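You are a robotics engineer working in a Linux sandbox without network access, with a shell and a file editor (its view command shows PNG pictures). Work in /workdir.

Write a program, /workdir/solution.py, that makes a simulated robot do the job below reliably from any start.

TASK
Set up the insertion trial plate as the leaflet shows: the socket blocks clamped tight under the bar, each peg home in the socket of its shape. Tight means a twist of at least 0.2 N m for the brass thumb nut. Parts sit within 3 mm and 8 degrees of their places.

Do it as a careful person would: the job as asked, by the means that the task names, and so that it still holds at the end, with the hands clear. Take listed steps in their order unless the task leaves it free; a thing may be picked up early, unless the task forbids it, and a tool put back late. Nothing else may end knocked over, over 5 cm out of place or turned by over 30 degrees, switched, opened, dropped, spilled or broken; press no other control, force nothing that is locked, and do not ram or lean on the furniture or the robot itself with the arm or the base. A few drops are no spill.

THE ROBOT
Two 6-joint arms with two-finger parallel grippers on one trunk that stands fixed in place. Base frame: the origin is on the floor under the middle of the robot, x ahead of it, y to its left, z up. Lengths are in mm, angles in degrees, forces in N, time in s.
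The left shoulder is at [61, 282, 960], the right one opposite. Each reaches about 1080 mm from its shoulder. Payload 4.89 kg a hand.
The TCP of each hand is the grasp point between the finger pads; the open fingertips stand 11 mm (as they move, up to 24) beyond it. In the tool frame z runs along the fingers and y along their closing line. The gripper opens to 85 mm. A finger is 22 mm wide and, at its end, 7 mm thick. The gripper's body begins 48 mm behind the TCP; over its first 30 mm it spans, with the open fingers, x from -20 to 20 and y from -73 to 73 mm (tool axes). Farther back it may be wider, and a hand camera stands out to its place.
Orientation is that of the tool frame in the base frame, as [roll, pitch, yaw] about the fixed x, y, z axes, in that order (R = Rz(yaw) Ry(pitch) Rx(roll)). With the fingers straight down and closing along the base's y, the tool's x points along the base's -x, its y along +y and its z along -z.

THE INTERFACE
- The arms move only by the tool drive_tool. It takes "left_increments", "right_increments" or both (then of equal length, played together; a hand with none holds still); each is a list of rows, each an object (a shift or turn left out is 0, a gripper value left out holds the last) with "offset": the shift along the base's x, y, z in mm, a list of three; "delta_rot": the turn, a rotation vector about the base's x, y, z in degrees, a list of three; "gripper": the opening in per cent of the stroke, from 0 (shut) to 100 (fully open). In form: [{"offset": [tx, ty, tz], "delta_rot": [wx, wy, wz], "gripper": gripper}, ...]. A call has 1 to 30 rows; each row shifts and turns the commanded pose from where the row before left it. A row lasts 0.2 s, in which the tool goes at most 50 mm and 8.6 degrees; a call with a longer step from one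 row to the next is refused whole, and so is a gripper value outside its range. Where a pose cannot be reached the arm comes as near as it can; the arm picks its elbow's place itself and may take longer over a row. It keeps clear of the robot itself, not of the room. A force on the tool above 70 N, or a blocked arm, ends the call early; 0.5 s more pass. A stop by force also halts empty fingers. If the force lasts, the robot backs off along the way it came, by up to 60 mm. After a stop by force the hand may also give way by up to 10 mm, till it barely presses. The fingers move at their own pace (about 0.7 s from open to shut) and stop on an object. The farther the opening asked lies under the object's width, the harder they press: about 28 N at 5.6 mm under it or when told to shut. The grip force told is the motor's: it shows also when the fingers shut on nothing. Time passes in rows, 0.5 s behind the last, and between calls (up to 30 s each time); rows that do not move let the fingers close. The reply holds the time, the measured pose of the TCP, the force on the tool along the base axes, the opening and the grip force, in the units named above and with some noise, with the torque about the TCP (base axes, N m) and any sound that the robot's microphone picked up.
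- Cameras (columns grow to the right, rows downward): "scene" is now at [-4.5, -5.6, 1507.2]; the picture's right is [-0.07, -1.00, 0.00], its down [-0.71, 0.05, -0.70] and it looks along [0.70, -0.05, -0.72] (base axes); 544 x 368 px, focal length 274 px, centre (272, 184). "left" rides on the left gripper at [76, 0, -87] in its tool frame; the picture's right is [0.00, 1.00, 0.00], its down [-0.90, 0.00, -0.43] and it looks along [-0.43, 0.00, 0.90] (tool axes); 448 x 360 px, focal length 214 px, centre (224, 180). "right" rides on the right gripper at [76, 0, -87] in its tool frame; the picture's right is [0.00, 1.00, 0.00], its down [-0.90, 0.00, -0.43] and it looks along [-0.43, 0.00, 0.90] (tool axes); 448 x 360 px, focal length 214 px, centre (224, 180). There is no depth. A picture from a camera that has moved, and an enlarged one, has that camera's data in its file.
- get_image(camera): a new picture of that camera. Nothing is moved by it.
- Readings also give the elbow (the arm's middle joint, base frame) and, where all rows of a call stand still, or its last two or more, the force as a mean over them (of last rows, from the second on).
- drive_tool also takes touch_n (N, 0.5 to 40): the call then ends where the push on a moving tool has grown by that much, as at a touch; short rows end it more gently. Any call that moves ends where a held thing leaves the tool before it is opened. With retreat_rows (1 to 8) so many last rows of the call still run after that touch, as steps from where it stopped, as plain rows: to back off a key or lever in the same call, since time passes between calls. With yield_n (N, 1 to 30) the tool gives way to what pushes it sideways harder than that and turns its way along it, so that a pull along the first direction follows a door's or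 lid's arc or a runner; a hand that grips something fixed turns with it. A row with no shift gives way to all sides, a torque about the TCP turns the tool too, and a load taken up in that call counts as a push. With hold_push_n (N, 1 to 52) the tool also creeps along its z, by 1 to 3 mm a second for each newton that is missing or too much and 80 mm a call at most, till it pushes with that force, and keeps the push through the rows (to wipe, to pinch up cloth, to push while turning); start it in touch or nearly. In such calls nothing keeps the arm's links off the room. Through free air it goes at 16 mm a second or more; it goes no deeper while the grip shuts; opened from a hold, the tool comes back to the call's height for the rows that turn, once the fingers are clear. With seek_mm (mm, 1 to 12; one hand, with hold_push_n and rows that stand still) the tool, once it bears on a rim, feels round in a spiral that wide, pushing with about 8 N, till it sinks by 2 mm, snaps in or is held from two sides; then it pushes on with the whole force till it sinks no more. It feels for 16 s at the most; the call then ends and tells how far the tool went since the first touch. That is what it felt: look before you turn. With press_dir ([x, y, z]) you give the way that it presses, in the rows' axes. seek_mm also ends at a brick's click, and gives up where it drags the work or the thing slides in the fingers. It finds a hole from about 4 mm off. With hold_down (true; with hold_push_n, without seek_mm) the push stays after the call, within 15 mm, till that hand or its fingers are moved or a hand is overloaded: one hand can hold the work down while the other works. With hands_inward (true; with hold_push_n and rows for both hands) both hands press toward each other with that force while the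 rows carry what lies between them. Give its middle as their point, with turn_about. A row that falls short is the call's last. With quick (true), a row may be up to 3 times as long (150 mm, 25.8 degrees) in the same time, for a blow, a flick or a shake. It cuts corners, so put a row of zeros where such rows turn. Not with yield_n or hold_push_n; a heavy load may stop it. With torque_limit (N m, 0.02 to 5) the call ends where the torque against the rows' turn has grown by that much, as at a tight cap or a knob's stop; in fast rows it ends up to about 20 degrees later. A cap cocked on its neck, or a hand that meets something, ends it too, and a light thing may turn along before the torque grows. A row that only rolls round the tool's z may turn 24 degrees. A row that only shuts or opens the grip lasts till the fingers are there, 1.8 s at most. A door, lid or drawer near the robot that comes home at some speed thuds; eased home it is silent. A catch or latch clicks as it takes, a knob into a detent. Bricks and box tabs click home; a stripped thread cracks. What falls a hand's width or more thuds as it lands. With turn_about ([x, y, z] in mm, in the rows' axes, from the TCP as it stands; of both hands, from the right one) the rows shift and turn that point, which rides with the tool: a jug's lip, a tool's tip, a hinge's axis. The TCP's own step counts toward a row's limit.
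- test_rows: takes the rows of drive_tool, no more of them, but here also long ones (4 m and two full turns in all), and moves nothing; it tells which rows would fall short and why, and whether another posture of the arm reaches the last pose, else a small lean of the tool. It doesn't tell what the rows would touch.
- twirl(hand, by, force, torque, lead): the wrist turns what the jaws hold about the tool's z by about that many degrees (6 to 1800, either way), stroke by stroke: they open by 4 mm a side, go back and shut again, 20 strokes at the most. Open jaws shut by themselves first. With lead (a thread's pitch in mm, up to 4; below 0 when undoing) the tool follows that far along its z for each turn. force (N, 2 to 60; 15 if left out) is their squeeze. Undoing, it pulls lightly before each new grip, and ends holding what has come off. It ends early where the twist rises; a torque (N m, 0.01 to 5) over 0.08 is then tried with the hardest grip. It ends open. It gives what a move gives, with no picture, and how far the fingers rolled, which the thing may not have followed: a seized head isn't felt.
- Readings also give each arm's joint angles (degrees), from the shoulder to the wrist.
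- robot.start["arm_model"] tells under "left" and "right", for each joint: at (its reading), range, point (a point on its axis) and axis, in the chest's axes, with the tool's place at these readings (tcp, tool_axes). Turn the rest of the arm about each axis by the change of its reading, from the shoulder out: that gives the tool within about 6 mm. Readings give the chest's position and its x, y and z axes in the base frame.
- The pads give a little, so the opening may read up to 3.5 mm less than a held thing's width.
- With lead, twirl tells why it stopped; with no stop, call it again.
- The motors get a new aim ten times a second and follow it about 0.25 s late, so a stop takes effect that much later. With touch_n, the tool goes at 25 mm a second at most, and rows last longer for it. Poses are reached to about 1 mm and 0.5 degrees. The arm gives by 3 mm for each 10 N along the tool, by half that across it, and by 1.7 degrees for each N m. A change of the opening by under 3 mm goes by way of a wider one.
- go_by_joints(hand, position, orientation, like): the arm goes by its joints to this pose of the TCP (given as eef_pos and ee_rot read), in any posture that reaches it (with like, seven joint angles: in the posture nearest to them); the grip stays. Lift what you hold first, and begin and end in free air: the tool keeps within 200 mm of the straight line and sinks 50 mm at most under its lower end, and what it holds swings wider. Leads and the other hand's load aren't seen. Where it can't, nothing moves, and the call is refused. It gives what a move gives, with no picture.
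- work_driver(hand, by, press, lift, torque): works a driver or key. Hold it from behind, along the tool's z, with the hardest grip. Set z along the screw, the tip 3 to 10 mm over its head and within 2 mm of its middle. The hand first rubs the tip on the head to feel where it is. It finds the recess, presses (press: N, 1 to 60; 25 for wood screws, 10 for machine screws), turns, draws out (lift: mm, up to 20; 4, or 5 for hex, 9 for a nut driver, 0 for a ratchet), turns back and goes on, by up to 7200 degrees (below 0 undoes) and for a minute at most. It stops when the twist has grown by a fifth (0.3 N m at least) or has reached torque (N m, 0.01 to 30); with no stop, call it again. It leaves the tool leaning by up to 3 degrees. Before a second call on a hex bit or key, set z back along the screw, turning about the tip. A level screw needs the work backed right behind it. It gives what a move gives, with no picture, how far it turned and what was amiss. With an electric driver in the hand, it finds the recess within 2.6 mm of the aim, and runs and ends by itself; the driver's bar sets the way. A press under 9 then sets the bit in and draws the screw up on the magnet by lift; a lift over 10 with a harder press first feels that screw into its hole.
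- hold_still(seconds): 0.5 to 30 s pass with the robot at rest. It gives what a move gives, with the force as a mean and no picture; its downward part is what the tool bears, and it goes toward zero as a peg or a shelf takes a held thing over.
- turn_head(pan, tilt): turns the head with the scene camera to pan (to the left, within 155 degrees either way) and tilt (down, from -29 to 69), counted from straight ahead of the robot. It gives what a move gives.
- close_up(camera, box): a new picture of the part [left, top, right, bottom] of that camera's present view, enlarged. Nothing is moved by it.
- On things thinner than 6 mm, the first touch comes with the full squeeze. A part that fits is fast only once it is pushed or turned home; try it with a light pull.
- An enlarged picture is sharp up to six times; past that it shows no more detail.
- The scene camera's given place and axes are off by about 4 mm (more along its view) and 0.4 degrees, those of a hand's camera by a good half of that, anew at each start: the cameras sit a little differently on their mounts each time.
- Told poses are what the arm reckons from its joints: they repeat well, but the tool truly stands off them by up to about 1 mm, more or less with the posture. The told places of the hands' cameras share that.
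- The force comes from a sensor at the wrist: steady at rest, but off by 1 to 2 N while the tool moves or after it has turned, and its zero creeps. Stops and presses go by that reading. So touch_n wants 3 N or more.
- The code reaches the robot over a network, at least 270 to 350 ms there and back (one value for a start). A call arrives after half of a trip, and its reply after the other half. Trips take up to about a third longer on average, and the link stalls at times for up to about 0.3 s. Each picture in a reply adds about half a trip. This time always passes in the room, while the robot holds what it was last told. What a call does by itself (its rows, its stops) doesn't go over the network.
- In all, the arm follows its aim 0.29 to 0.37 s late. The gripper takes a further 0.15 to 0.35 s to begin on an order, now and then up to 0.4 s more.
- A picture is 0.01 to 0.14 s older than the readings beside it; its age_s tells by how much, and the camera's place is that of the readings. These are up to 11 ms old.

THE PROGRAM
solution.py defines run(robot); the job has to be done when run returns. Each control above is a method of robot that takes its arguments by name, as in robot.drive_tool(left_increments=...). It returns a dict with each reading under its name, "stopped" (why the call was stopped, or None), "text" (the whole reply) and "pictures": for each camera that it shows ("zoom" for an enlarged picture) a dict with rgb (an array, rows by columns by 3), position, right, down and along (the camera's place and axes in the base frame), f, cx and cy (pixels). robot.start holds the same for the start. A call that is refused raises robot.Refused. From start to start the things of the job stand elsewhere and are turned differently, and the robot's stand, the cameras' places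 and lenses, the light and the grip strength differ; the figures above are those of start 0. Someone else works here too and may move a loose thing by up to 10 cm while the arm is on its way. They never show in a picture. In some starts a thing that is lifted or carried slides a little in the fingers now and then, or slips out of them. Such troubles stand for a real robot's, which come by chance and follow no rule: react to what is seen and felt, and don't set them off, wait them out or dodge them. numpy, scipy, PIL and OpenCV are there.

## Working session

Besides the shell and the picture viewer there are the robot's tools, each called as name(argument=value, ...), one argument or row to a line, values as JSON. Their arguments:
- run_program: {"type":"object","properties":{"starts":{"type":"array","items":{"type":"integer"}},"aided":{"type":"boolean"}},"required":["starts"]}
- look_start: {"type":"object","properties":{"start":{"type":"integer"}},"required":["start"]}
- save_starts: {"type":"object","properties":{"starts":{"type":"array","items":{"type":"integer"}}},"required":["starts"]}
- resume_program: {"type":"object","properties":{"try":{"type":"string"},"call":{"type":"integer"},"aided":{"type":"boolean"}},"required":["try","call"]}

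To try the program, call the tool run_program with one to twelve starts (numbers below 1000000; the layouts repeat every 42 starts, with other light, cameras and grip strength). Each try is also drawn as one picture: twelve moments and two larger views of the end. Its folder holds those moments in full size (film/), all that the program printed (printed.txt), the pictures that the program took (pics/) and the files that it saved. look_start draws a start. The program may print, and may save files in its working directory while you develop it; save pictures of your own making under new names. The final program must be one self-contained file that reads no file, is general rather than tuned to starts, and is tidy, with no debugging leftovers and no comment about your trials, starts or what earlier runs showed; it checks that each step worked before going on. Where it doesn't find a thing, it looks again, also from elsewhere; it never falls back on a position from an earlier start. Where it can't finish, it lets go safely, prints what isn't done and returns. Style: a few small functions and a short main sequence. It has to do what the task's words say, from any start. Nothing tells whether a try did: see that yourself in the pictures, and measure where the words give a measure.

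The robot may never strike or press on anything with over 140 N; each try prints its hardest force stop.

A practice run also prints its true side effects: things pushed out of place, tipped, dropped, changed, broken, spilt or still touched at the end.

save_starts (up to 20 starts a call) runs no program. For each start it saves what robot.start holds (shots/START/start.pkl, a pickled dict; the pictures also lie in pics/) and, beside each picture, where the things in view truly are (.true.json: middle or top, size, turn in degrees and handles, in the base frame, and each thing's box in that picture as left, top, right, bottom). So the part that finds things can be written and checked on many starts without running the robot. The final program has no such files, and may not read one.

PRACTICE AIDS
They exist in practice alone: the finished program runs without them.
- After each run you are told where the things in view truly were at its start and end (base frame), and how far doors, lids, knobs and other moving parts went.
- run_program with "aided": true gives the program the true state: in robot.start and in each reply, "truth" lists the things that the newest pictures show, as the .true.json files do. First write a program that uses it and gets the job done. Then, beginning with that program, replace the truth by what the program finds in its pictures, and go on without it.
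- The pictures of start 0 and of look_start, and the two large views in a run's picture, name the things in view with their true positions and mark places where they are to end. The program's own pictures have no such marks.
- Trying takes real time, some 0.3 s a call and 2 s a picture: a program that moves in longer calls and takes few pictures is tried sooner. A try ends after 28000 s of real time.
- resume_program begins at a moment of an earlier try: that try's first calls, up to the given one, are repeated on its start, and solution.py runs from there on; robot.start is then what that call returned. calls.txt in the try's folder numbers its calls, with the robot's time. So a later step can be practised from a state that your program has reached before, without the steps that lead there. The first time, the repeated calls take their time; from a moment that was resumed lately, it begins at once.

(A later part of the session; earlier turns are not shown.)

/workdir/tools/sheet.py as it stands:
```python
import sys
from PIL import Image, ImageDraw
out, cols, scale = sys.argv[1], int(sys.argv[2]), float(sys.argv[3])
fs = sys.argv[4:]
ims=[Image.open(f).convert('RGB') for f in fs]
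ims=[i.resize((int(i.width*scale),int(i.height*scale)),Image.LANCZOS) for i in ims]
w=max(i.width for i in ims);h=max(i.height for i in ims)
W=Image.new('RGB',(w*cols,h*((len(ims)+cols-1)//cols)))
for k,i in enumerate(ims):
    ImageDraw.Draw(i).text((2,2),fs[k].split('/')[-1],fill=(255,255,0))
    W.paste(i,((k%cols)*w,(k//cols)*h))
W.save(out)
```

run_program(
  starts=[127,129,133,134,137,140,145,138,46,128,132,126],
  aided=true,
)

```text
start 127: the program ran to its end; ended at 1407 s after 452 calls; force stops 0; side effects: none; picture: runs/028_start127/film.png
truly, at the start (base frame, mm): red socket block middle [647.0, 205.0, 757.0], turned 136.0 degrees; arch peg middle [895.0, -433.0, 770.0], turned -76.0 degrees; green socket block middle [931.0, 127.0, 757.0], turned -111.0 degrees; oval peg middle [798.0, -416.0, 774.0], turned -22.0 degrees; yellow socket block middle [888.0, 216.0, 757.0], turned -20.0 degrees; keystone peg middle [934.0, -161.0, 770.0], turned 54.0 degrees; purple socket block middle [754.0, -62.0, 757.0], turned -33.0 degrees; diamond peg middle [746.0, -184.0, 770.0], turned -81.0 degrees; clamp bar middle [686.0, -124.0, 760.0], turned -87.0 degrees; brass thumb nut middle [633.0, -222.0, 747.0], turned -128.0 degrees; brass thumb nut middle [629.0, -166.0, 747.0], turned -170.0 degrees; peg holder middle [775.0, -345.0, 749.0], turned -72.0 degrees
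truly, at the end (base frame, mm): red socket block middle [841.0, 46.0, 763.0], turned -91.0 degrees; arch peg middle [830.0, 46.0, 784.0], turned -90.0 degrees; green socket block middle [841.0, -18.0, 763.0], turned -91.0 degrees; oval peg middle [830.0, -18.0, 784.0], turned -90.0 degrees; yellow socket block middle [841.0, -82.0, 763.0], turned -91.0 degrees; keystone peg middle [830.0, -82.0, 784.0], turned -90.0 degrees; purple socket block middle [841.0, -146.0, 763.0], turned -91.0 degrees; diamond peg middle [830.0, -146.0, 784.0], turned -90.0 degrees; clamp bar middle [863.0, -50.0, 780.0], turned -90.0 degrees; brass thumb nut middle [864.0, -196.0, 779.0], turned 103.0 degrees
The plate is set up.
Try recheck [[True, True], [True, True]] cpu 147 s

start 129: the program ran to its end; ended at 1441 s after 455 calls; force stops 0; side effects: none; picture: runs/028_start129/film.png
truly, at the start (base frame, mm): red socket block middle [728.0, 391.0, 757.0], turned -69.0 degrees; arch peg middle [615.0, -110.0, 770.0], turned -92.0 degrees; green socket block middle [781.0, 200.0, 757.0], turned 174.0 degrees; oval peg middle [780.0, -385.0, 774.0], turned -40.0 degrees; yellow socket block middle [836.0, 321.0, 757.0], turned -121.0 degrees; keystone peg middle [713.0, -443.0, 770.0], turned 164.0 degrees; purple socket block middle [697.0, 267.0, 757.0], turned 124.0 degrees; diamond peg middle [840.0, -227.0, 770.0], turned 110.0 degrees; clamp bar middle [679.0, 51.0, 760.0], turned -94.0 degrees; brass thumb nut middle [655.0, -164.0, 747.0], turned 14.0 degrees; brass thumb nut middle [712.0, -333.0, 747.0], turned -153.0 degrees; peg holder middle [780.0, -310.0, 749.0], turned -90.0 degrees
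truly, at the end (base frame, mm): red socket block middle [841.0, 96.0, 763.0], turned -91.0 degrees; arch peg middle [830.0, 96.0, 784.0], turned -91.0 degrees; green socket block middle [841.0, 32.0, 763.0], turned -91.0 degrees; oval peg middle [830.0, 32.0, 784.0], turned -91.0 degrees; yellow socket block middle [841.0, -32.0, 763.0], turned -91.0 degrees; keystone peg middle [830.0, -32.0, 784.0], turned -90.0 degrees; purple socket block middle [841.0, -96.0, 763.0], turned -91.0 degrees; diamond peg middle [830.0, -96.0, 784.0], turned 90.0 degrees; clamp bar middle [863.0, 1.0, 780.0], turned -90.0 degrees; brass thumb nut middle [864.0, -146.0, 779.0], turned -73.0 degrees
The plate is set up.
Try recheck [[True, True], [True, True]] cpu 136 s

start 133: the program ran to its end; ended at 1381 s after 450 calls; force stops 0; side effects: none; picture: runs/028_start133/film.png
truly, at the start (base frame, mm): red socket block middle [694.0, 292.0, 757.0], turned 110.0 degrees; arch peg middle [982.0, -343.0, 770.0], turned -83.0 degrees; green socket block middle [933.0, 141.0, 757.0], turned -19.0 degrees; oval peg middle [780.0, -435.0, 774.0], turned -40.0 degrees; yellow socket block middle [887.0, 315.0, 757.0], turned 19.0 degrees; keystone peg middle [944.0, -239.0, 770.0], turned 87.0 degrees; purple socket block middle [700.0, 97.0, 757.0], turned -116.0 degrees; diamond peg middle [756.0, -195.0, 770.0], turned -10.0 degrees; clamp bar middle [680.0, -130.0, 760.0], turned 94.0 degrees; brass thumb nut middle [737.0, -57.0, 747.0], turned 43.0 degrees; brass thumb nut middle [709.0, -443.0, 747.0], turned 9.0 degrees; peg holder middle [780.0, -360.0, 749.0], turned -90.0 degrees
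truly, at the end (base frame, mm): red socket block middle [841.0, 46.0, 763.0], turned -91.0 degrees; green socket block middle [841.0, -18.0, 763.0], turned -91.0 degrees; oval peg middle [830.0, -18.0, 784.0], turned -90.0 degrees; yellow socket block middle [841.0, -82.0, 763.0], turned -91.0 degrees; keystone peg middle [830.0, -82.0, 784.0], turned -90.0 degrees; purple socket block middle [841.0, -146.0, 763.0], turned -91.0 degrees; diamond peg middle [830.0, -146.0, 784.0], turned -90.0 degrees; clamp bar middle [863.0, -50.0, 780.0], turned 90.0 degrees; brass thumb nut middle [864.0, -196.0, 779.0], turned -38.0 degrees
The plate is set up.
Try recheck [[True, True], [True, True]] cpu 134 s

start 134: the program ran to its end; ended at 1805 s after 567 calls; force stops 0; side effects: none; picture: runs/028_start134/film.png
truly, at the start (base frame, mm): red socket block middle [784.0, 333.0, 757.0], turned -146.0 degrees; arch peg middle [690.0, 32.0, 770.0], turned 171.0 degrees; green socket block middle [806.0, 202.0, 757.0], turned 90.0 degrees; oval peg middle [780.0, -385.0, 774.0], turned -40.0 degrees; yellow socket block middle [927.0, 9.0, 757.0], turned -76.0 degrees; keystone peg middle [727.0, -208.0, 770.0], turned 158.0 degrees; purple socket block middle [876.0, 374.0, 757.0], turned 20.0 degrees; diamond peg middle [699.0, -122.0, 770.0], turned -99.0 degrees; clamp bar middle [615.0, 110.0, 760.0], turned -84.0 degrees; brass thumb nut middle [945.0, -294.0, 747.0], turned -80.0 degrees; brass thumb nut middle [856.0, -236.0, 747.0], turned -120.0 degrees; peg holder middle [780.0, -310.0, 749.0], turned -90.0 degrees
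truly, at the end (base frame, mm): red socket block middle [841.0, 96.0, 763.0], turned -91.0 degrees; arch peg middle [831.0, 96.0, 784.0], turned -90.0 degrees; green socket block middle [841.0, 32.0, 763.0], turned -91.0 degrees; oval peg middle [830.0, 32.0, 784.0], turned -90.0 degrees; yellow socket block middle [841.0, -32.0, 763.0], turned -91.0 degrees; keystone peg middle [830.0, -32.0, 784.0], turned -90.0 degrees; purple socket block middle [841.0, -96.0, 763.0], turned -90.0 degrees; diamond peg middle [830.0, -96.0, 784.0], turned -91.0 degrees; clamp bar middle [863.0, 0.0, 780.0], turned -90.0 degrees; brass thumb nut middle [864.0, -146.0, 779.0], turned -174.0 degrees
Setback: the left arm was stopped: stopped in row 16 (left hand): the held thing left the tool; the commanded pose is now the measured one
The plate is set up.
Try recheck [[True, True], [True, True]] cpu 343 s

start 137: the program ran to its end; ended at 1480 s after 456 calls; force stops 0; side effects: none; picture: runs/028_start137/film.png
truly, at the start (base frame, mm): red socket block middle [630.0, 125.0, 757.0], turned 141.0 degrees; arch peg middle [690.0, -271.0, 770.0], turned 8.0 degrees; green socket block middle [670.0, 330.0, 757.0], turned 60.0 degrees; oval peg middle [818.0, -362.0, 774.0], turned -34.0 degrees; yellow socket block middle [896.0, 407.0, 757.0], turned 107.0 degrees; keystone peg middle [730.0, -355.0, 770.0], turned -131.0 degrees; purple socket block middle [837.0, 265.0, 757.0], turned -29.0 degrees; diamond peg middle [700.0, -132.0, 770.0], turned 44.0 degrees; clamp bar middle [716.0, 110.0, 760.0], turned -87.0 degrees; brass thumb nut middle [981.0, -158.0, 747.0], turned 111.0 degrees; brass thumb nut middle [659.0, -17.0, 747.0],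 turned -128.0 degrees
truly, at the end (base frame, mm): red socket block middle [841.0, 146.0, 763.0], turned -91.0 degrees; arch peg middle [830.0, 146.0, 784.0], turned -90.0 degrees; green socket block middle [841.0, 82.0, 763.0], turned -91.0 degrees; oval peg middle [830.0, 82.0, 784.0], turned -90.0 degrees; yellow socket block middle [841.0, 18.0, 763.0], turned -91.0 degrees; keystone peg middle [830.0, 18.0, 784.0], turned -90.0 degrees; purple socket block middle [841.0, -46.0, 763.0], turned -91.0 degrees; diamond peg middle [830.0, -46.0, 784.0], turned 90.0 degrees; clamp bar middle [863.0, 51.0, 780.0], turned -90.0 degrees; brass thumb nut middle [864.0, 196.0, 779.0], turned -56.0 degrees; brass thumb nut middle [864.0, -96.0, 779.0], turned 138.0 degrees
The plate is set up.
Try recheck [[True, True], [True, True]] cpu 139 s

start 140: the program ran to its end; ended at 1825 s after 605 calls; force stops 0; side effects: none; picture: runs/028_start140/film.png
truly, at the start (base frame, mm): red socket block middle [736.0, 340.0, 757.0], turned -178.0 degrees; arch peg middle [627.0, 50.0, 770.0], turned 156.0 degrees; green socket block middle [882.0, 467.0, 757.0], turned -35.0 degrees; oval peg middle [796.0, -250.0, 774.0], turned -74.0 degrees; yellow socket block middle [654.0, 386.0, 757.0], turned 75.0 degrees; keystone peg middle [943.0, -1.0, 770.0], turned -87.0 degrees; purple socket block middle [622.0, 219.0, 757.0], turned 34.0 degrees; diamond peg middle [638.0, -97.0, 770.0], turned -101.0 degrees; clamp bar middle [709.0, 85.0, 760.0], turned -87.0 degrees; brass thumb nut middle [741.0, -341.0, 747.0], turned -10.0 degrees; brass thumb nut middle [683.0, -139.0, 747.0], turned 165.0 degrees; peg holder middle [839.0, -188.0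, 749.0], turned -124.0 degrees
truly, at the end (base frame, mm): red socket block middle [841.0, 196.0, 763.0], turned -91.0 degrees; arch peg middle [831.0, 196.0, 784.0], turned -90.0 degrees; green socket block middle [841.0, 132.0, 763.0], turned -91.0 degrees; oval peg middle [830.0, 132.0, 784.0], turned -90.0 degrees; yellow socket block middle [841.0, 68.0, 763.0], turned -91.0 degrees; keystone peg middle [830.0, 68.0, 784.0], turned -91.0 degrees; purple socket block middle [841.0, 4.0, 763.0], turned -91.0 degrees; diamond peg middle [830.0, 4.0, 784.0], turned -90.0 degrees; clamp bar middle [863.0, 100.0, 780.0], turned -90.0 degrees; brass thumb nut middle [864.0, -46.0, 779.0], turned 91.0 degrees
The plate is set up.
Try recheck [[True, True], [False, False]] cpu 165 s

start 145: the program ran to its end; ended at 1477 s after 455 calls; force stops 0; side effects: none; picture: runs/028_start145/film.png
truly, at the start (base frame, mm): red socket block middle [856.0, 226.0, 757.0], turned 52.0 degrees; arch peg middle [738.0, -48.0, 770.0], turned -100.0 degrees; green socket block middle [1006.0, 292.0, 757.0], turned -179.0 degrees; oval peg middle [866.0, -290.0, 774.0], turned -62.0 degrees; yellow socket block middle [685.0, 184.0, 757.0], turned -42.0 degrees; keystone peg middle [733.0, -438.0, 770.0], turned 56.0 degrees; purple socket block middle [675.0, 272.0, 757.0], turned -163.0 degrees; diamond peg middle [746.0, -162.0, 770.0], turned 31.0 degrees; clamp bar middle [667.0, -87.0, 760.0], turned -78.0 degrees; brass thumb nut middle [755.0, -344.0, 747.0], turned 123.0 degrees; brass thumb nut middle [644.0, -412.0, 747.0], turned -51.0 degrees; peg holder middle [894.0, -221.0, 749.0], turned -112.0 degrees
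truly, at the end (base frame, mm): red socket block middle [841.0, 96.0, 763.0], turned -91.0 degrees; arch peg middle [830.0, 96.0, 784.0], turned -90.0 degrees; green socket block middle [841.0, 32.0, 763.0], turned -91.0 degrees; oval peg middle [830.0, 32.0, 784.0], turned -90.0 degrees; yellow socket block middle [841.0, -32.0, 763.0], turned -91.0 degrees; keystone peg middle [830.0, -32.0, 784.0], turned -91.0 degrees; purple socket block middle [841.0, -96.0, 763.0], turned -91.0 degrees; diamond peg middle [830.0, -96.0, 784.0], turned 90.0 degrees; clamp bar middle [863.0, 1.0, 780.0], turned -90.0 degrees; brass thumb nut middle [864.0, -146.0, 779.0], turned -127.0 degrees
The plate is set up.
Try recheck [[True, True], [True, True]] cpu 143 s

start 138: the program ran to its end; ended at 1494 s after 520 calls; force stops 0; side effects: none; picture: runs/028_start138/film.png
truly, at the start (base frame, mm): red socket block middle [622.0, -70.0, 757.0], turned -124.0 degrees; arch peg middle [698.0, -371.0, 770.0], turned 4.0 degrees; green socket block middle [931.0, 187.0, 757.0], turned 168.0 degrees; oval peg middle [792.0, -529.0, 774.0], turned -33.0 degrees; yellow socket block middle [942.0, -114.0, 757.0], turned 165.0 degrees; keystone peg middle [750.0, -9.0, 770.0], turned 169.0 degrees; purple socket block middle [756.0, 130.0, 757.0], turned 114.0 degrees; diamond peg middle [801.0, -309.0, 770.0], turned -150.0 degrees; clamp bar middle [701.0, -118.0, 760.0], turned -85.0 degrees; brass thumb nut middle [621.0, -253.0, 747.0], turned 34.0 degrees; brass thumb nut middle [969.0, -274.0, 747.0], turned 13.0 degrees
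truly, at the end (base frame, mm): red socket block middle [841.0, -4.0, 763.0], turned -91.0 degrees; arch peg middle [830.0, -4.0, 784.0], turned -90.0 degrees; green socket block middle [841.0, -68.0, 763.0], turned -91.0 degrees; oval peg middle [830.0, -68.0, 784.0], turned -90.0 degrees; yellow socket block middle [841.0, -132.0, 763.0], turned -91.0 degrees; keystone peg middle [830.0, -132.0, 784.0], turned -90.0 degrees; purple socket block middle [841.0, -196.0, 763.0], turned -91.0 degrees; diamond peg middle [830.0, -196.0, 784.0], turned -90.0 degrees; clamp bar middle [863.0, -100.0, 780.0], turned -90.0 degrees; brass thumb nut middle [864.0, -246.0, 779.0], turned -37.0 degrees; brass thumb nut middle [864.0, 46.0, 779.0], turned -128.0 degrees
The plate is set up.
Try recheck [[True, True], [True, True]] cpu 139 s

start 46: the program ran to its end; ended at 1704 s after 545 calls; force stops 0; side effects: none; picture: runs/028_start46/film.png
truly, at the start (base frame, mm): red socket block middle [757.0, 149.0, 757.0], turned -99.0 degrees; arch peg middle [892.0, -631.0, 770.0], turned 51.0 degrees; green socket block middle [869.0, 83.0, 757.0], turned -135.0 degrees; yellow socket block middle [800.0, 277.0, 757.0], turned -97.0 degrees; keystone peg middle [803.0, -322.0, 770.0], turned -88.0 degrees; purple socket block middle [738.0, 64.0, 757.0], turned -65.0 degrees; diamond peg middle [669.0, -428.0, 770.0], turned -91.0 degrees; clamp bar middle [759.0, -141.0, 760.0], turned -86.0 degrees; brass thumb nut middle [688.0, -195.0, 747.0], turned 3.0 degrees; brass thumb nut middle [823.0, -246.0, 747.0], turned 40.0 degrees
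truly, at the end (base frame, mm): red socket block middle [891.0, -54.0, 763.0], turned -91.0 degrees; arch peg middle [880.0, -54.0, 784.0], turned -90.0 degrees; green socket block middle [891.0, -118.0, 763.0], turned -91.0 degrees; oval peg middle [880.0, -118.0, 784.0], turned -90.0 degrees; yellow socket block middle [891.0, -182.0, 763.0], turned -91.0 degrees; keystone peg middle [880.0, -182.0, 784.0], turned -90.0 degrees; purple socket block middle [891.0, -246.0, 763.0], turned -91.0 degrees; diamond peg middle [880.0, -246.0, 784.0], turned -90.0 degrees; clamp bar middle [913.0, -150.0, 780.0], turned -90.0 degrees; brass thumb nut middle [914.0, -296.0, 779.0], turned -80.0 degrees
Setback: the left arm was stopped: stopped in row 8 (left hand): the held thing left the tool; the commanded pose is now the measured one
Setback: the right arm was stopped: stopped in row 7 (right hand): the held thing left the tool; the commanded pose is now the measured one
The plate is set up.
Try recheck [[True, True], [True, True]] cpu 270 s

start 128: the program ran to its end; ended at 1631 s after 537 calls; force stops 0; side effects: none; picture: runs/028_start128/film.png
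truly, at the start (base frame, mm): red socket block middle [667.0, 434.0, 757.0], turned -39.0 degrees; arch peg middle [649.0, -20.0, 770.0], turned -141.0 degrees; green socket block middle [803.0, 503.0, 757.0], turned 71.0 degrees; oval peg middle [905.0, -292.0, 774.0], turned -25.0 degrees; yellow socket block middle [936.0, 295.0, 757.0], turned -47.0 degrees; keystone peg middle [735.0, -143.0, 770.0], turned 92.0 degrees; purple socket block middle [903.0, 447.0, 757.0], turned 102.0 degrees; diamond peg middle [691.0, -274.0, 770.0], turned 61.0 degrees; clamp bar middle [680.0, 172.0, 760.0], turned -116.0 degrees; brass thumb nut middle [713.0, -12.0, 747.0], turned -24.0 degrees; brass thumb nut middle [648.0, -131.0, 747.0], turned -36.0 degrees
truly, at the end (base frame, mm): red socket block middle [841.0, 196.0, 763.0], turned -91.0 degrees; arch peg middle [830.0, 196.0, 784.0], turned -90.0 degrees; green socket block middle [841.0, 132.0, 763.0], turned -91.0 degrees; oval peg middle [830.0, 132.0, 784.0], turned 90.0 degrees; yellow socket block middle [841.0, 68.0, 763.0], turned -91.0 degrees; keystone peg middle [830.0, 68.0, 784.0], turned -90.0 degrees; purple socket block middle [841.0, 4.0, 763.0], turned -91.0 degrees; diamond peg middle [830.0, 4.0, 784.0], turned 90.0 degrees; clamp bar middle [863.0, 100.0, 780.0], turned -90.0 degrees; brass thumb nut middle [864.0, -46.0, 779.0], turned -94.0 degrees; brass thumb nut middle [864.0, 246.0, 779.0], turned 180.0 degrees
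Setback: the red block didn't go in
Setback: the right arm was stopped: stopped in row 10 (right hand): the held thing left the tool; the commanded pose is now the measured one
The plate is set up.
Try recheck [[True, True], [False, False]] cpu 192 s

start 132: the program ran to its end; ended at 1391 s after 452 calls; force stops 0; side effects: none; picture: runs/028_start132/film.png
truly, at the start (base frame, mm): red socket block middle [717.0, 204.0, 757.0], turned -76.0 degrees; arch peg middle [849.0, -278.0, 770.0], turned -135.0 degrees; green socket block middle [718.0, 306.0, 757.0], turned -69.0 degrees; oval peg middle [780.0, -335.0, 774.0], turned -40.0 degrees; yellow socket block middle [821.0, 329.0, 757.0], turned -66.0 degrees; keystone peg middle [845.0, -150.0, 770.0], turned -7.0 degrees; purple socket block middle [732.0, 414.0, 757.0], turned -6.0 degrees; diamond peg middle [892.0, -187.0, 770.0], turned 47.0 degrees; clamp bar middle [671.0, -11.0, 760.0], turned -105.0 degrees; brass thumb nut middle [715.0, -314.0, 747.0], turned 13.0 degrees; brass thumb nut middle [762.0, -444.0, 747.0], turned 62.0 degrees; peg holder middle [780.0, -260.0, 749.0], turned -90.0 degrees
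truly, at the end (base frame, mm): red socket block middle [841.0, 146.0, 763.0], turned -91.0 degrees; arch peg middle [830.0, 146.0, 784.0], turned -90.0 degrees; green socket block middle [841.0, 82.0, 763.0], turned -91.0 degrees; oval peg middle [830.0, 82.0, 784.0], turned -90.0 degrees; yellow socket block middle [841.0, 18.0, 763.0], turned -91.0 degrees; keystone peg middle [830.0, 18.0, 784.0], turned -90.0 degrees; purple socket block middle [841.0, -46.0, 763.0], turned -91.0 degrees; diamond peg middle [830.0, -46.0, 784.0], turned 89.0 degrees; clamp bar middle [863.0, 51.0, 780.0], turned -90.0 degrees; brass thumb nut middle [864.0, -96.0, 779.0], turned -76.0 degrees
The plate is set up.
Try recheck [[True, True], [True, True]] cpu 144 s

start 126: the program ran to its end; ended at 3575 s after 1058 calls; force stops 0; side effects: none; picture: runs/028_start126/film.png
truly, at the start (base frame, mm): red socket block middle [674.0, 239.0, 757.0], turned -26.0 degrees; arch peg middle [662.0, -461.0, 770.0], turned 11.0 degrees; green socket block middle [878.0, 154.0, 757.0], turned 123.0 degrees; oval peg middle [885.0, -524.0, 774.0], turned -38.0 degrees; yellow socket block middle [927.0, -23.0, 757.0], turned -87.0 degrees; keystone peg middle [805.0, -365.0, 770.0], turned 82.0 degrees; purple socket block middle [940.0, 255.0, 757.0], turned -153.0 degrees; diamond peg middle [804.0, -299.0, 770.0], turned 139.0 degrees; clamp bar middle [700.0, -123.0, 760.0], turned 81.0 degrees; brass thumb nut middle [593.0, -186.0, 747.0], turned -102.0 degrees; brass thumb nut middle [654.0, -332.0, 747.0], turned 22.0 degrees; peg holder middle [883.0, -449.0, 749.0], turned -88.0 degrees
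truly, at the end (base frame, mm): red socket block middle [841.0, -4.0, 763.0], turned -91.0 degrees; arch peg middle [830.0, -4.0, 784.0], turned -90.0 degrees; green socket block middle [818.0, -68.0, 768.0], turned 91.0 degrees; oval peg middle [710.0, 90.0, 770.0], turned 30.0 degrees; yellow socket block middle [841.0, -132.0, 763.0], turned -91.0 degrees; keystone peg middle [805.0, -365.0, 770.0], turned 82.0 degrees; purple socket block middle [841.0, -196.0, 763.0], turned -90.0 degrees; diamond peg middle [804.0, -299.0, 770.0], turned 139.0 degrees; clamp bar middle [864.0, -99.0, 780.0], turned 90.0 degrees; brass thumb nut middle [864.0, 46.0, 779.0], turned 84.0 degrees; brass thumb nut middle [864.0, -246.0, 779.0], turned -77.0 degrees
Setback: the green block didn't go in
Setback: the oval peg didn't go in
Setback: the oval peg didn't go in
Setback: the oval peg didn't go in
Setback: the oval peg didn't go in
Setback: the oval peg didn't go in
Setback: the oval peg didn't go in
Setback: the oval peg didn't go in
Not done: fit the oval peg, fit the keystone peg, fit the diamond peg
Try recheck [[True, True], [False, True]] cpu 1427 s
```

```bash
cd /workdir; grep -n -i "green" runs/028_start126/dev.txt | cut -c1-170 | head -50
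```

```text
38:   [9] find green 0.63 [886.83 160.38 740.01] [ -0.04  -0.13 122.84] 
98:   = green block [877.58 154.41 756.99]
133: PLAN green block left lean [-2.09  3.28  0.  ] w40 c0.0 to [829.78 -68.08 746.  ] True
134: PLAN green block left lean [-2.09  3.28  0.  ] w40 c0.0 to [829.78 -68.08 746.  ] True
137:   [34] find green 0.72 [887.3  160.29 740.08] [ -0.05  -0.16 122.45] 
138:   [35] settle green 0.72 [887.27 160.36 740.01] [ -0.02  -0.12 122.85] d [ 0.44 -0.02 -0.  ] [-0.    0.01  0.01]
141:   [36] settle green 0.65 [887.08 160.64 739.99] [ -0.03  -0.13 122.81] d [-0.2   0.28 -0.03] [ 0.   -0.01 -0.04]
144:FIT_IN green block
146:   [37] fit green 0.55 [829.59 -67.76 831.07] [  0.01   0.25 -90.18] d [ 0.24  0.1  -0.02] [ 0.01 -0.1  -0.06]
147:   [38] fit green 0.58 [830.47 -67.86 829.07] [ -0.52   1.03 -90.15] d [ 1.11 -0.   -2.02] [ 0.17  0.73 -0.04]
149:   [39] fit green 0.46 [830.04 -67.34 759.28] [  0.33  -0.01 -90.2 ] d [-0.03 -0.03 -0.02] [ 0.02  0.06 -0.03]
150:   [40] fit green 0.53 [831.23 -67.37 757.33] [  1.05  -0.59 -90.23] d [ 1.16 -0.06 -1.96] [ 0.1  -0.76 -0.06]
157:   [42] settle green 0.51 [828.95 -67.81 746.  ] [  0.    -0.01 -90.05] d [-0.82  0.28  0.  ] [-0.   -0.    0.02]
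158:FITTED green block [-0.82  0.28  0.  ]
293:   [102] find green 0.23 [829.26 -68.68 746.02] [ -0.03   0.02 -89.04] 
294:   [103] settle green 0.23 [829.21 -68.44 746.02] [ -0.02   0.01 -90.47] d [ 0.25 -0.63  0.02] [-0.    0.02 -0.41]
319:   [108] find green 0.24 [829.31 -68.81 746.01] [ -0.06   0.02 -90.13] 
320:   [109] find_propped green 0.30 [836.63 -73.52 744.43] [-15.23  -3.79  88.45] 
344:   [116] find green 0.21 [829.62 -68.66 780.01] [-127.68  126.84    0.02] 
345:   [117] find_propped green 0.37 [836.46 -70.84 744.51] [-11.98  -6.61  90.28] 
364:SURVEY missing ['green block']
380:   [118] find green 0.22 [813.58 -68.06 752.  ] [  0.04  -0.04 -88.73] 
381:   [119] settle green 0.23 [829.49 -68.25 746.02] [ -0.02   0.01 -90.2 ] d [ 0.54 -0.44  0.01] [-0.    0.03 -0.15]
390:   [120] find green 0.20 [829.44 -68.74 779.99] [ 127.56 -126.96   -0.  ] 
391:   [121] find_propped green 0.33 [837.41 -72.98 745.26] [-16.34  -4.75  90.54] 
397:   [122] find green 0.21 [829.75 -68.94 780.01] [-129.28  125.23    0.01] 
398:   [123] find_propped green 0.38 [828.8  -69.17 746.35] [ -1.49  -0.44 -90.16] 
421:   [124] find green 0.23 [829.68 -69.03 779.98] [ 126.84 -127.68    0.03] 
422:   [125] find_propped green 0.30 [836.37 -72.4  744.  ] [-13.4   -4.48  90.02] 
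423:SURVEY missing ['green block']
437:Setback: the green block isn't to be seen
492:   [158] find green 0.21 [814.31 -68.36 752.01] [  0.    -0.   -86.92] 
493:   [159] settle green 0.27 [829.34 -68.6  746.02] [ -0.04   0.02 -90.13] d [ 0.38 -0.79  0.02] [-0.01  0.04 -0.08]
518:   [164] find green 0.23 [829.4  -68.54 745.97] [ -0.02   0.03 -90.2 ] 
519:   [165] find_propped green 0.34 [836.65 -72.26 744.41] [-13.61  -5.13  89.78] 
543:   [172] find green 0.25 [828.18 -68.75 751.48] [ 0.    0.01 89.75] 
544:   [173] find_propped green 0.31 [830.88 -72.56 746.37] [-7.46  3.19 89.34] 
550:   = green block [817.18 -68.7  768.48]
582: PLAN green block right lean [-0.  0.  0.] w40 c0.9 to [829.78 -68.08 746.  ] True
583: PLAN green block right lean [-0.  0.  0.] w40 c0.9 to [829.78 -68.08 746.  ] True
585:   [183] find green 0.35 [828.76 -71.58 751.5 ] [-0.02  0.04 89.43] 
586:   [184] settle green 0.33 [828.91 -70.79 751.47] [ 0.01  0.   88.85] d [ 0.73 -2.04 -0.01] [ 0.01  0.   -0.9 ]
589:   [185] settle green 0.27 [828.69 -71.43 751.47] [ 0.04 -0.02 90.13] d [-0.22 -0.64  0.01] [0.04 0.   1.28]
592:FIT_IN green block
594:   [186] fit green 0.34 [829.25 -67.21 832.26] [ -0.03   0.38 -89.91] d [0.2  0.69 0.01] [0.21 0.04 0.06]
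595:   [187] fit green 0.47 [829.03 -71.15 827.46] [ -1.01  -0.64 -90.03] d [-0.02 -3.25 -4.79] [-1.06  0.01 -0.06]
597:   [188] fit green 0.37 [829.39 -67.36 758.86] [  0.33  -0.2  -90.05] d [ 0.03  0.09 -0.01] [ 0.11 -0.06 -0.03]
598:   [189] fit green 0.38 [829.37 -65.19 760.02] [  2.83   2.36 -90.01] d [0.01 2.26 1.15] [ 3.33 -0.02 -0.  ]
604:Setback: the green block didn't go in
606:   [191] fit green 0.53 [744.62 138.28 827.46] [-0.78  0.64 30.67] d [ 0.15  0.07 -0.06] [-0.45  0.72  0.04]
```

```bash
cd /workdir && for s in 127 140 138 46 128; do echo == $s; grep -h "CURVE" runs/028_start$s/dev.txt | sed -e 's/ z779.0//g; s/CURVE//; s/{}//; s/False//; s/{.torque_limit.: //; s/ lr  //; s/0000000*[0-9]//; s/  */ /g' | tr '\n' '|' | cut -c1-1200; echo; done
```

```text
== 127
 7.5 L8 z780.0 R-27 z780.0| 7.5 L-66 z780.0 R-102| 7.5 L-141 R-172| 7.5 L145 R133| 7.5 L100 R122| 3 L90 R115| 3 L83 R110| 3 L77 R107| 3 L72 R105| 4 l 0.26} True L72 R105| 4 r 0.26} True L72 R105| 3 L68 R103| 3 L65 R101| 3 L63 R99| end L70 R103| 4 l 0.2} True L71 R103| 4 r 0.2} True L72 R103| 4 l 0.26} True L72 R103| 4 r 0.26} True L72 R103|

== 140
 7.5 L-171 z780.0 R-54 z780.0| 7.5 L114 z780.0 R-129| 7.5 L39 R159| 7.5 L-22 R110| 7.5 L-56 R101| 3 L-67 R98| 3 L-76 R95| 3 L-80 R93| 3 L-84 R91| 4 l 0.26} L-87 R91| 7.5 L-88 R90| 7.5 L-89 R89| 7.5 L-91 R88| 7.5 L-93 R87| 7.5 L-94 R86| 3 L-97 R84| 3 L-100 R82| 3 L-102 R81| 3 L-105 R79| 4 l 0.24} L-107 R82| 7.5 L-108 R82| 7.5 L-108 R82| 7.5 L-109 R81| 7.5 L-109 R81| 7.5 L-110 R81| 3 L-111 R80| 3 L-113 R80| 3 L-114 R79| 3 L-115 R78| 4 l 0.22} True L-115 R81| 4 r 0.22} True L-115 R82| 3 L-116 R80| 3 L-117 R80| 3 L-118 R79| end L-109 R92| 4 l 0.2} True L-109 R92| 4 r 0.2} True L-108 R92| 4 l 0.26} L-111 R92| 4 r 0.26} L-110 R91|

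== 138
 7.5 L158 z780.0 R-172 z780.0| 7.5 L82 z780.0 R113| 7.5 L9 R40| 7.5 L-49 R-13| 7.5 L-92 R-22| 3 L-103 R-26| 3 L-109 R-29| 3 L-113 R-31| 3 L-117 R-33| 4 l 0.26} True L-118 R-33| 4 r 0.26} L-118 R-35| 7.5 L-119 R-36| 7.5 L-120 R-37| 7.5 L-122 R-38| 7.5 L-123 R-38| 7.5 L-124 R-39| 3 L-127 R-40| 3 L-129 R-41| 3 L-131 R-42| 3 L-133 R-43| 4 l 0.24} True L-135 R-42| 4 r 0.24} True L-134 R-42| 3 L-136 R-43| 3 L-138 R-44| 3 L-140 R-45| end L-130 R-39| 4 l 0.2} True L-130 R-38| 4 r 0.2} True L-129 R-38| 4 l 0.26} True L-129 R-37| 4 r 0.26} True L-128 R-37|

== 46
 7.5 L-111 z780.0 R142 z780.0| 7.5 L174 z780.0 R68| 7.5 L101 R-6| 7.5 L42 R-69| 7.5 L-3 R-75| 3 L-19 R-79| 3 L-27 R-81| 3 L-32 R-83| 3 L-38 R-84| 4 l 0.26} True L-41 R-84| 4 r 0.26} True L-41 R-84| 3 L-45 R-85| 3 L-49 R-87| 3 L-53 R-88| end L-36 R-80| 4 l 0.2} True L-40 R-80| 4 r 0.2} True L-39 R-80| 4 l 0.26} True L-39 R-80| 4 r 0.26} True L-38 R-80|

== 128
 7.5 L98 z780.0 R122 z780.0| 7.5 L23 z780.0 R43| 7.5 L-51 R-21| 7.5 L-109 R-76| 7.5 L-153 R-86| 3 L-164 R-90| 3 L-169 R-94| 3 L-173 R-97| 3 L-176 R-100| 4 l 0.26} True L-177 R-98| 4 r 0.26} True L-177 R-97| 3 L179 R-100| 3 L175 R-102| 3 L171 R-104| end L-177 R-90| 4 l 0.2} True L-177 R-90| 4 r 0.2} True L-177 R-91| 4 l 0.26} L180 R-91| 4 r 0.26} L180 R-94|
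```

```bash
cd /workdir/runs/028_start126 && grep -n "Setback\|FITTED" dev.txt | cut -c1-150 | head -30; sed -n 268,300p dev.txt | cut -c1-190; sed -n 604,680p dev.txt | grep -v "drive_tool" | cut -c1-170
```

```text
132:FITTED red block [0.36 0.21 0.02]
158:FITTED green block [-0.82  0.28  0.  ]
184:FITTED yellow block [0.17 0.08 0.01]
210:FITTED purple block [-0.21  0.68  0.  ]
238:Setback: the bar isn't where it should be
437:Setback: the green block isn't to be seen
604:Setback: the green block didn't go in
748:FITTED green block [2.6  0.06 0.01]
775:FITTED bar [ 0.25  0.86 -0.01]
801:FITTED left nut [-0.17  0.32  5.9 ]
827:FITTED right nut [ 0.06 -0.23  5.9 ]
1021:FITTED arch peg [-0.27 -0.92  0.  ]
1044:Setback: the oval peg didn't go in
1119:Setback: the oval peg didn't go in
1193:Setback: the oval peg didn't go in
1267:Setback: the oval peg didn't go in
1341:Setback: the oval peg didn't go in
1415:Setback: the oval peg didn't go in
1489:Setback: the oval peg didn't go in
 VIEWS  [ 654.39 -331.9   747.51] r 54 n 1
   [90] find nut 0.49 [ 654.35 -332.05  740.  ] [0.01 0.02 0.  ] 
   [91] settle nut 0.48 [ 654.35 -332.05  740.  ] [0.01 0.02 0.  ] d [-0.04 -0.15 -0.  ] [ 0.    0.01 -0.  ]
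  #204 t583 drive_tool {} [ 820.5 -299.1  846.4] F [ 3.9  2.9 -3. ] o 85.1
 VIEWS  [ 804.07 -299.64  769.94] r 56 n 1
   [92] find diamond 0.65 [ 804.09 -299.3   740.01] [  0.03  -0.01 139.48] 
   [93] settle diamond 0.65 [ 804.11 -299.3   739.94] [  0.03  -0.01 139.47] d [0.05 0.32 0.01] [-0.02  0.02  0.19]
  #206 t587 drive_tool {} [ 855.2 -195.9  847. ] F [ 4.2  2.6 -2.3] o 85.1
 VIEWS  [ 840.42 -195.42  763.  ] r 78 n 1
   [94] find purple 0.28 [ 829.92 -196.05  745.99] [  0.01  -0.01 -89.59] 
   [95] settle purple 0.28 [ 829.61 -196.21  746.01] [ -0.04   0.03 -90.42] d [ 0.19 -0.85  0.  ] [-0.    0.03 -0.12]
  #208 t591 drive_tool {} [ 602.  -186.5  847.2] F [ 4.4  2.6 -2.6] o 85.1
 VIEWS  [ 592.84 -186.75  747.51] r 54 n 1
   [96] find nut 0.50 [ 592.72 -186.36  740.  ] [-0.01  0.01 -0.  ] 
   [97] settle nut 0.50 [ 592.72 -186.35  740.02] [-0.01  0.01 -0.  ] d [-0.12  0.41  0.  ] [-0. -0. -0.]
  #210 t595 drive_tool {} [ 854.9 -131.2  847.7] F [ 4.   2.6 -2.9] o 85.1
 VIEWS  [ 840.87 -132.02  763.01] r 78 n 1
   [98] find yellow 0.24 [ 830.04 -132.03  746.03] [  0.06  -0.07 -90.46] 
   [99] settle yellow 0.24 [ 830.04 -132.02  746.01] [  0.06  -0.07 -90.46] d [ 0.15 -0.01 -0.  ] [-0.   -0.   -0.45]
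  #212 t598 drive_tool {} [884.2 -99.6 846. ] F [ 4.1  2.3 -2.9] o 85.1
 VIEWS  [ 863.74 -100.12  780.  ] r 170 n 1
   [100] find bar 0.34 [ 871.03 -100.73  752.  ] [-0.02 -0.04 92.62] 
   [101] settle bar 0.23 [865.88 -99.74 759.99] [ 0.02  0.01 90.32] d [ 2.15  0.38 -0.01] [0.   0.01 0.39]
  #214 t602 drive_tool {} [854.  -68.  846.5] F [ 4.5  2.7 -2.6] o 85.1
 VIEWS  [839.95 -67.81 763.  ] r 78 n 1
   [102] find green 0.23 [829.26 -68.68 746.02] [ -0.03   0.02 -89.04] 
   [103] settle green 0.23 [829.21 -68.44 746.02] [ -0.02   0.01 -90.47] d [ 0.25 -0.63  0.02] [-0.    0.02 -0.41]
  #216 t605 drive_tool {} [855.8  -4.  846.9] F [ 4.1  2.8 -2.5] o 85.1
 VIEWS  [841.21  -3.89 763.02] r 78 n 1
   [104] find red 0.26 [828.23  -4.53 751.5 ] [  -0.01    0.02 -179.08] 
   [105] settle red 0.22 [830.29  -3.93 746.02] [  0.01   0.   -90.17] d [ 0.08 -0.01 -0.  ] [ 0.01 -0.02 -0.31]
  #218 t610 drive_tool {} [814.1  31.6 970.7] F [ 7.1  5.  -4.4] o 85.1
  #220 t614 drive_tool {} [791.3  -3.5 969.7] F [ 4.4  3.2 -3.1] o 85.1
Setback: the green block didn't go in
   [191] fit green 0.53 [744.62 138.28 827.46] [-0.78  0.64 30.67] d [ 0.15  0.07 -0.06] [-0.45  0.72  0.04]
   [192] fit green 0.55 [744.97 138.49 827.28] [-0.4  -0.76 30.63] d [ 0.5   0.28 -0.24] [ 0.27 -0.51  0.  ]
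   [193] fit green 0.53 [744.66 140.68 749.3 ] [-0.04  0.28 30.23] d [-0.1  -0.11 -0.03] [-0.17  0.18  0.04]
   [194] fit green 0.54 [745.61 141.3  747.4 ] [ 0.29 -0.89 30.28] d [ 0.86  0.51 -1.92] [ 0.45 -0.85  0.1 ]
   [195] find green 0.49 [745.25 140.74 740.01] [ 0.01 -0.02 30.27] 
   [196] settle green 0.49 [745.25 140.74 740.01] [ 0.01 -0.02 30.27] d [-0.25  0.27  0.01] [ 0.01 -0.02  0.27]
 VIEWS  [ 885.19 -523.57  773.89] r 54 n 1
   [197] find oval 0.57 [ 886.53 -523.72  740.01] [  0.04   0.1  140.17] 
   [198] settle oval 0.57 [ 885.31 -523.78  743.89] [ -0.04   0.03 142.01] d [ 0.11 -0.2   0.  ] [-0.01 -0.01  0.07]
   [199] find arch 0.32 [ 884.77 -522.05  740.01] [-0.02  0.03 65.83] 
   [200] settle arch 0.14 [ 883.84 -523.8   743.89] [ -0.06   0.01 141.03] d [-1.47 -0.02 -0.  ] [ 0.01 -0.02 -0.98]
   [201] find keystone 0.26 [ 885.9  -521.46  740.  ] [   0.03   -0.01 -101.14] 
   [202] settle keystone 0.21 [ 885.18 -521.24  743.89] [ -0.04  -0.02 148.95] d [-0.12  2.54 -0.  ] [ 0.03 -0.01  6.94]
   [203] find diamond 0.22 [ 885.85 -524.65  740.01] [  0.04   0.03 -43.74] 
   [204] settle diamond 0.18 [ 884.14 -524.49  743.89] [ -0.05   0.03 138.65] d [-1.17 -0.71 -0.  ] [-0.   -0.01 -3.36]
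 VIEWS  [ 662.34 -461.79  769.98] r 54 n 1
   [205] find arch 0.63 [ 661.47 -461.19  740.01] [ 0.03 -0.   12.05] 
   [206] settle arch 0.63 [ 661.47 -461.19  739.99] [ 0.03 -0.   12.06] d [ 0.07 -0.35  0.01] [ 0.04  0.02 -2.  ]
   [207] find keystone 0.37 [ 662.25 -460.7   740.  ] [ 0.06  0.01 90.61] 
   [208] settle keystone 0.21 [ 660.13 -461.78  739.99] [ 0.    0.01 12.61] d [-1.35 -0.59  0.  ] [-0.03  0.    0.54]
   [209] find diamond 0.30 [ 661.11 -460.63  740.01] [ 0.01  0.02 48.53] 
   [210] settle diamond 0.18 [ 660.96 -461.94  739.99] [0.06 0.   4.95] d [-0.51 -0.75  0.  ] [ 0.03  0.01 -7.11]
 VIEWS  [ 882.07 -448.99  748.81] r 150 n 1
   [211] find holder 0.54 [ 882.   -448.69  740.1 ] [-0.1   0.01 92.38] 
   [212] settle holder 0.55 [ 882.01 -448.9   739.77] [-0.11  0.02 92.52] d [-0.07  0.09 -0.04] [-0.02 -0.01  0.1 ]
 VIEWS  [ 804.87 -363.94  770.03] r 56 n 1
   [213] find keystone 0.70 [ 805.2  -364.89  740.02] [-0.05  0.03 82.37] 
   [214] settle keystone 0.70 [ 805.2  -364.89  740.04] [-0.05  0.03 82.33] d [-0.02  0.15  0.  ] [-0.    0.01  0.07]
   [215] find diamond 0.37 [ 805.23 -365.36  740.01] [ -0.06   0.04 116.81] 
   [216] settle diamond 0.11 [ 805.31 -365.3   740.03] [-0.09  0.03 88.3 ] d [ 0.11 -0.41 -0.  ] [-0.03 -0.02  5.98]
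 VIEWS  [ 654.16 -331.81  747.51] r 54 n 1
   [217] find nut 0.47 [ 654.32 -332.01  740.  ] [0.01 0.04 0.  ] 
   [218] settle nut 0.48 [ 654.32 -331.99  740.  ] [0.01 0.04 0.  ] d [ 0.16 -0.18  0.  ] [ 0.    0.01 -0.  ]
 VIEWS  [ 804.02 -299.58  769.95] r 56 n 1
   [219] find diamond 0.65 [ 803.9  -299.64  740.01] [  0.02   0.04 139.5 ] 
   [220] settle diamond 0.65 [ 803.92 -299.64  739.95] [  0.02   0.04 139.48] d [-0.09 -0.05  0.  ] [-0.01 -0.01  0.02]
 VIEWS  [ 840.47 -196.15  762.98] r 78 n 1
   [221] find purple 0.23 [ 829.54 -196.09  746.03] [ -0.03   0.03 -90.53] 
   [222] settle purple 0.23 [ 829.55 -196.1   745.99] [ -0.03   0.03 -90.52] d [ 0.08 -0.    0.  ] [ 0.   -0.   -0.25]
 VIEWS  [ 592.89 -186.37  747.52] r 54 n 1
   [223] find nut 0.50 [ 592.76 -186.2   740.  ] [-0.01  0.01 -0.  ] 
   [224] settle nut 0.50 [ 592.76 -186.2   740.02] [-0.01  0.01 -0.  ] d [-0.14  0.16  0.  ] [ 0.  0. -0.]
 VIEWS  [ 725.02 -179.62  759.96] r 170 n 1
   [225] find bar 0.48 [ 725.23 -179.97  740.05] [ -0.02   0.06 -90.03] 
   [226] settle bar 0.48 [ 725.27 -179.94  739.97] [ 0.01  0.02 89.96] d [ 0.24 -0.32 -0.01] [0.02 0.04 0.12]
 VIEWS  [ 841.02 -132.2   763.02] r 78 n 1
   [227] find yellow 0.32 [ 830.04 -131.89  746.02] [ -0.04  -0.07 -90.26] 
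   [228] settle yellow 0.32 [ 830.04 -131.89  746.02] [ -0.04  -0.07 -90.26] d [ 0.02  0.24 -0.  ] [-0.   -0.02  0.19]
 VIEWS  [840.96  -3.28 763.  ] r 78 n 1
   [229] find red 0.29 [830.39  -3.85 746.01] [ -0.02  -0.01 -90.12] 
   [230] settle red 0.29 [830.39  -3.85 746.01] [ -0.02  -0.01 -90.12] d [ 0.42 -0.59  0.  ] [ 0.01  0.   -0.03]
 VIEWS  [739.7  150.24 757.01] r 78 n 1
   [231] find green 0.41 [745.34 141.66 740.  ] [ 0.02 -0.02 29.25] 
   [232] settle green 0.45 [745.37 141.54 740.01] [ 0.02 -0.02 29.05] d [ 0.12  0.8  -0.01] [ 0.01 -0.   -1.22]
```

```bash
cd /workdir/runs/028_start126 && python ../../tools/sheet.py /tmp/s.png 4 1 d042.jpg d101.jpg d103.jpg d108.jpg d109.jpg d172.jpg d184.jpg d185.jpg d191.jpg d194.jpg d196.jpg d198.jpg
```

```text
(no output)
```

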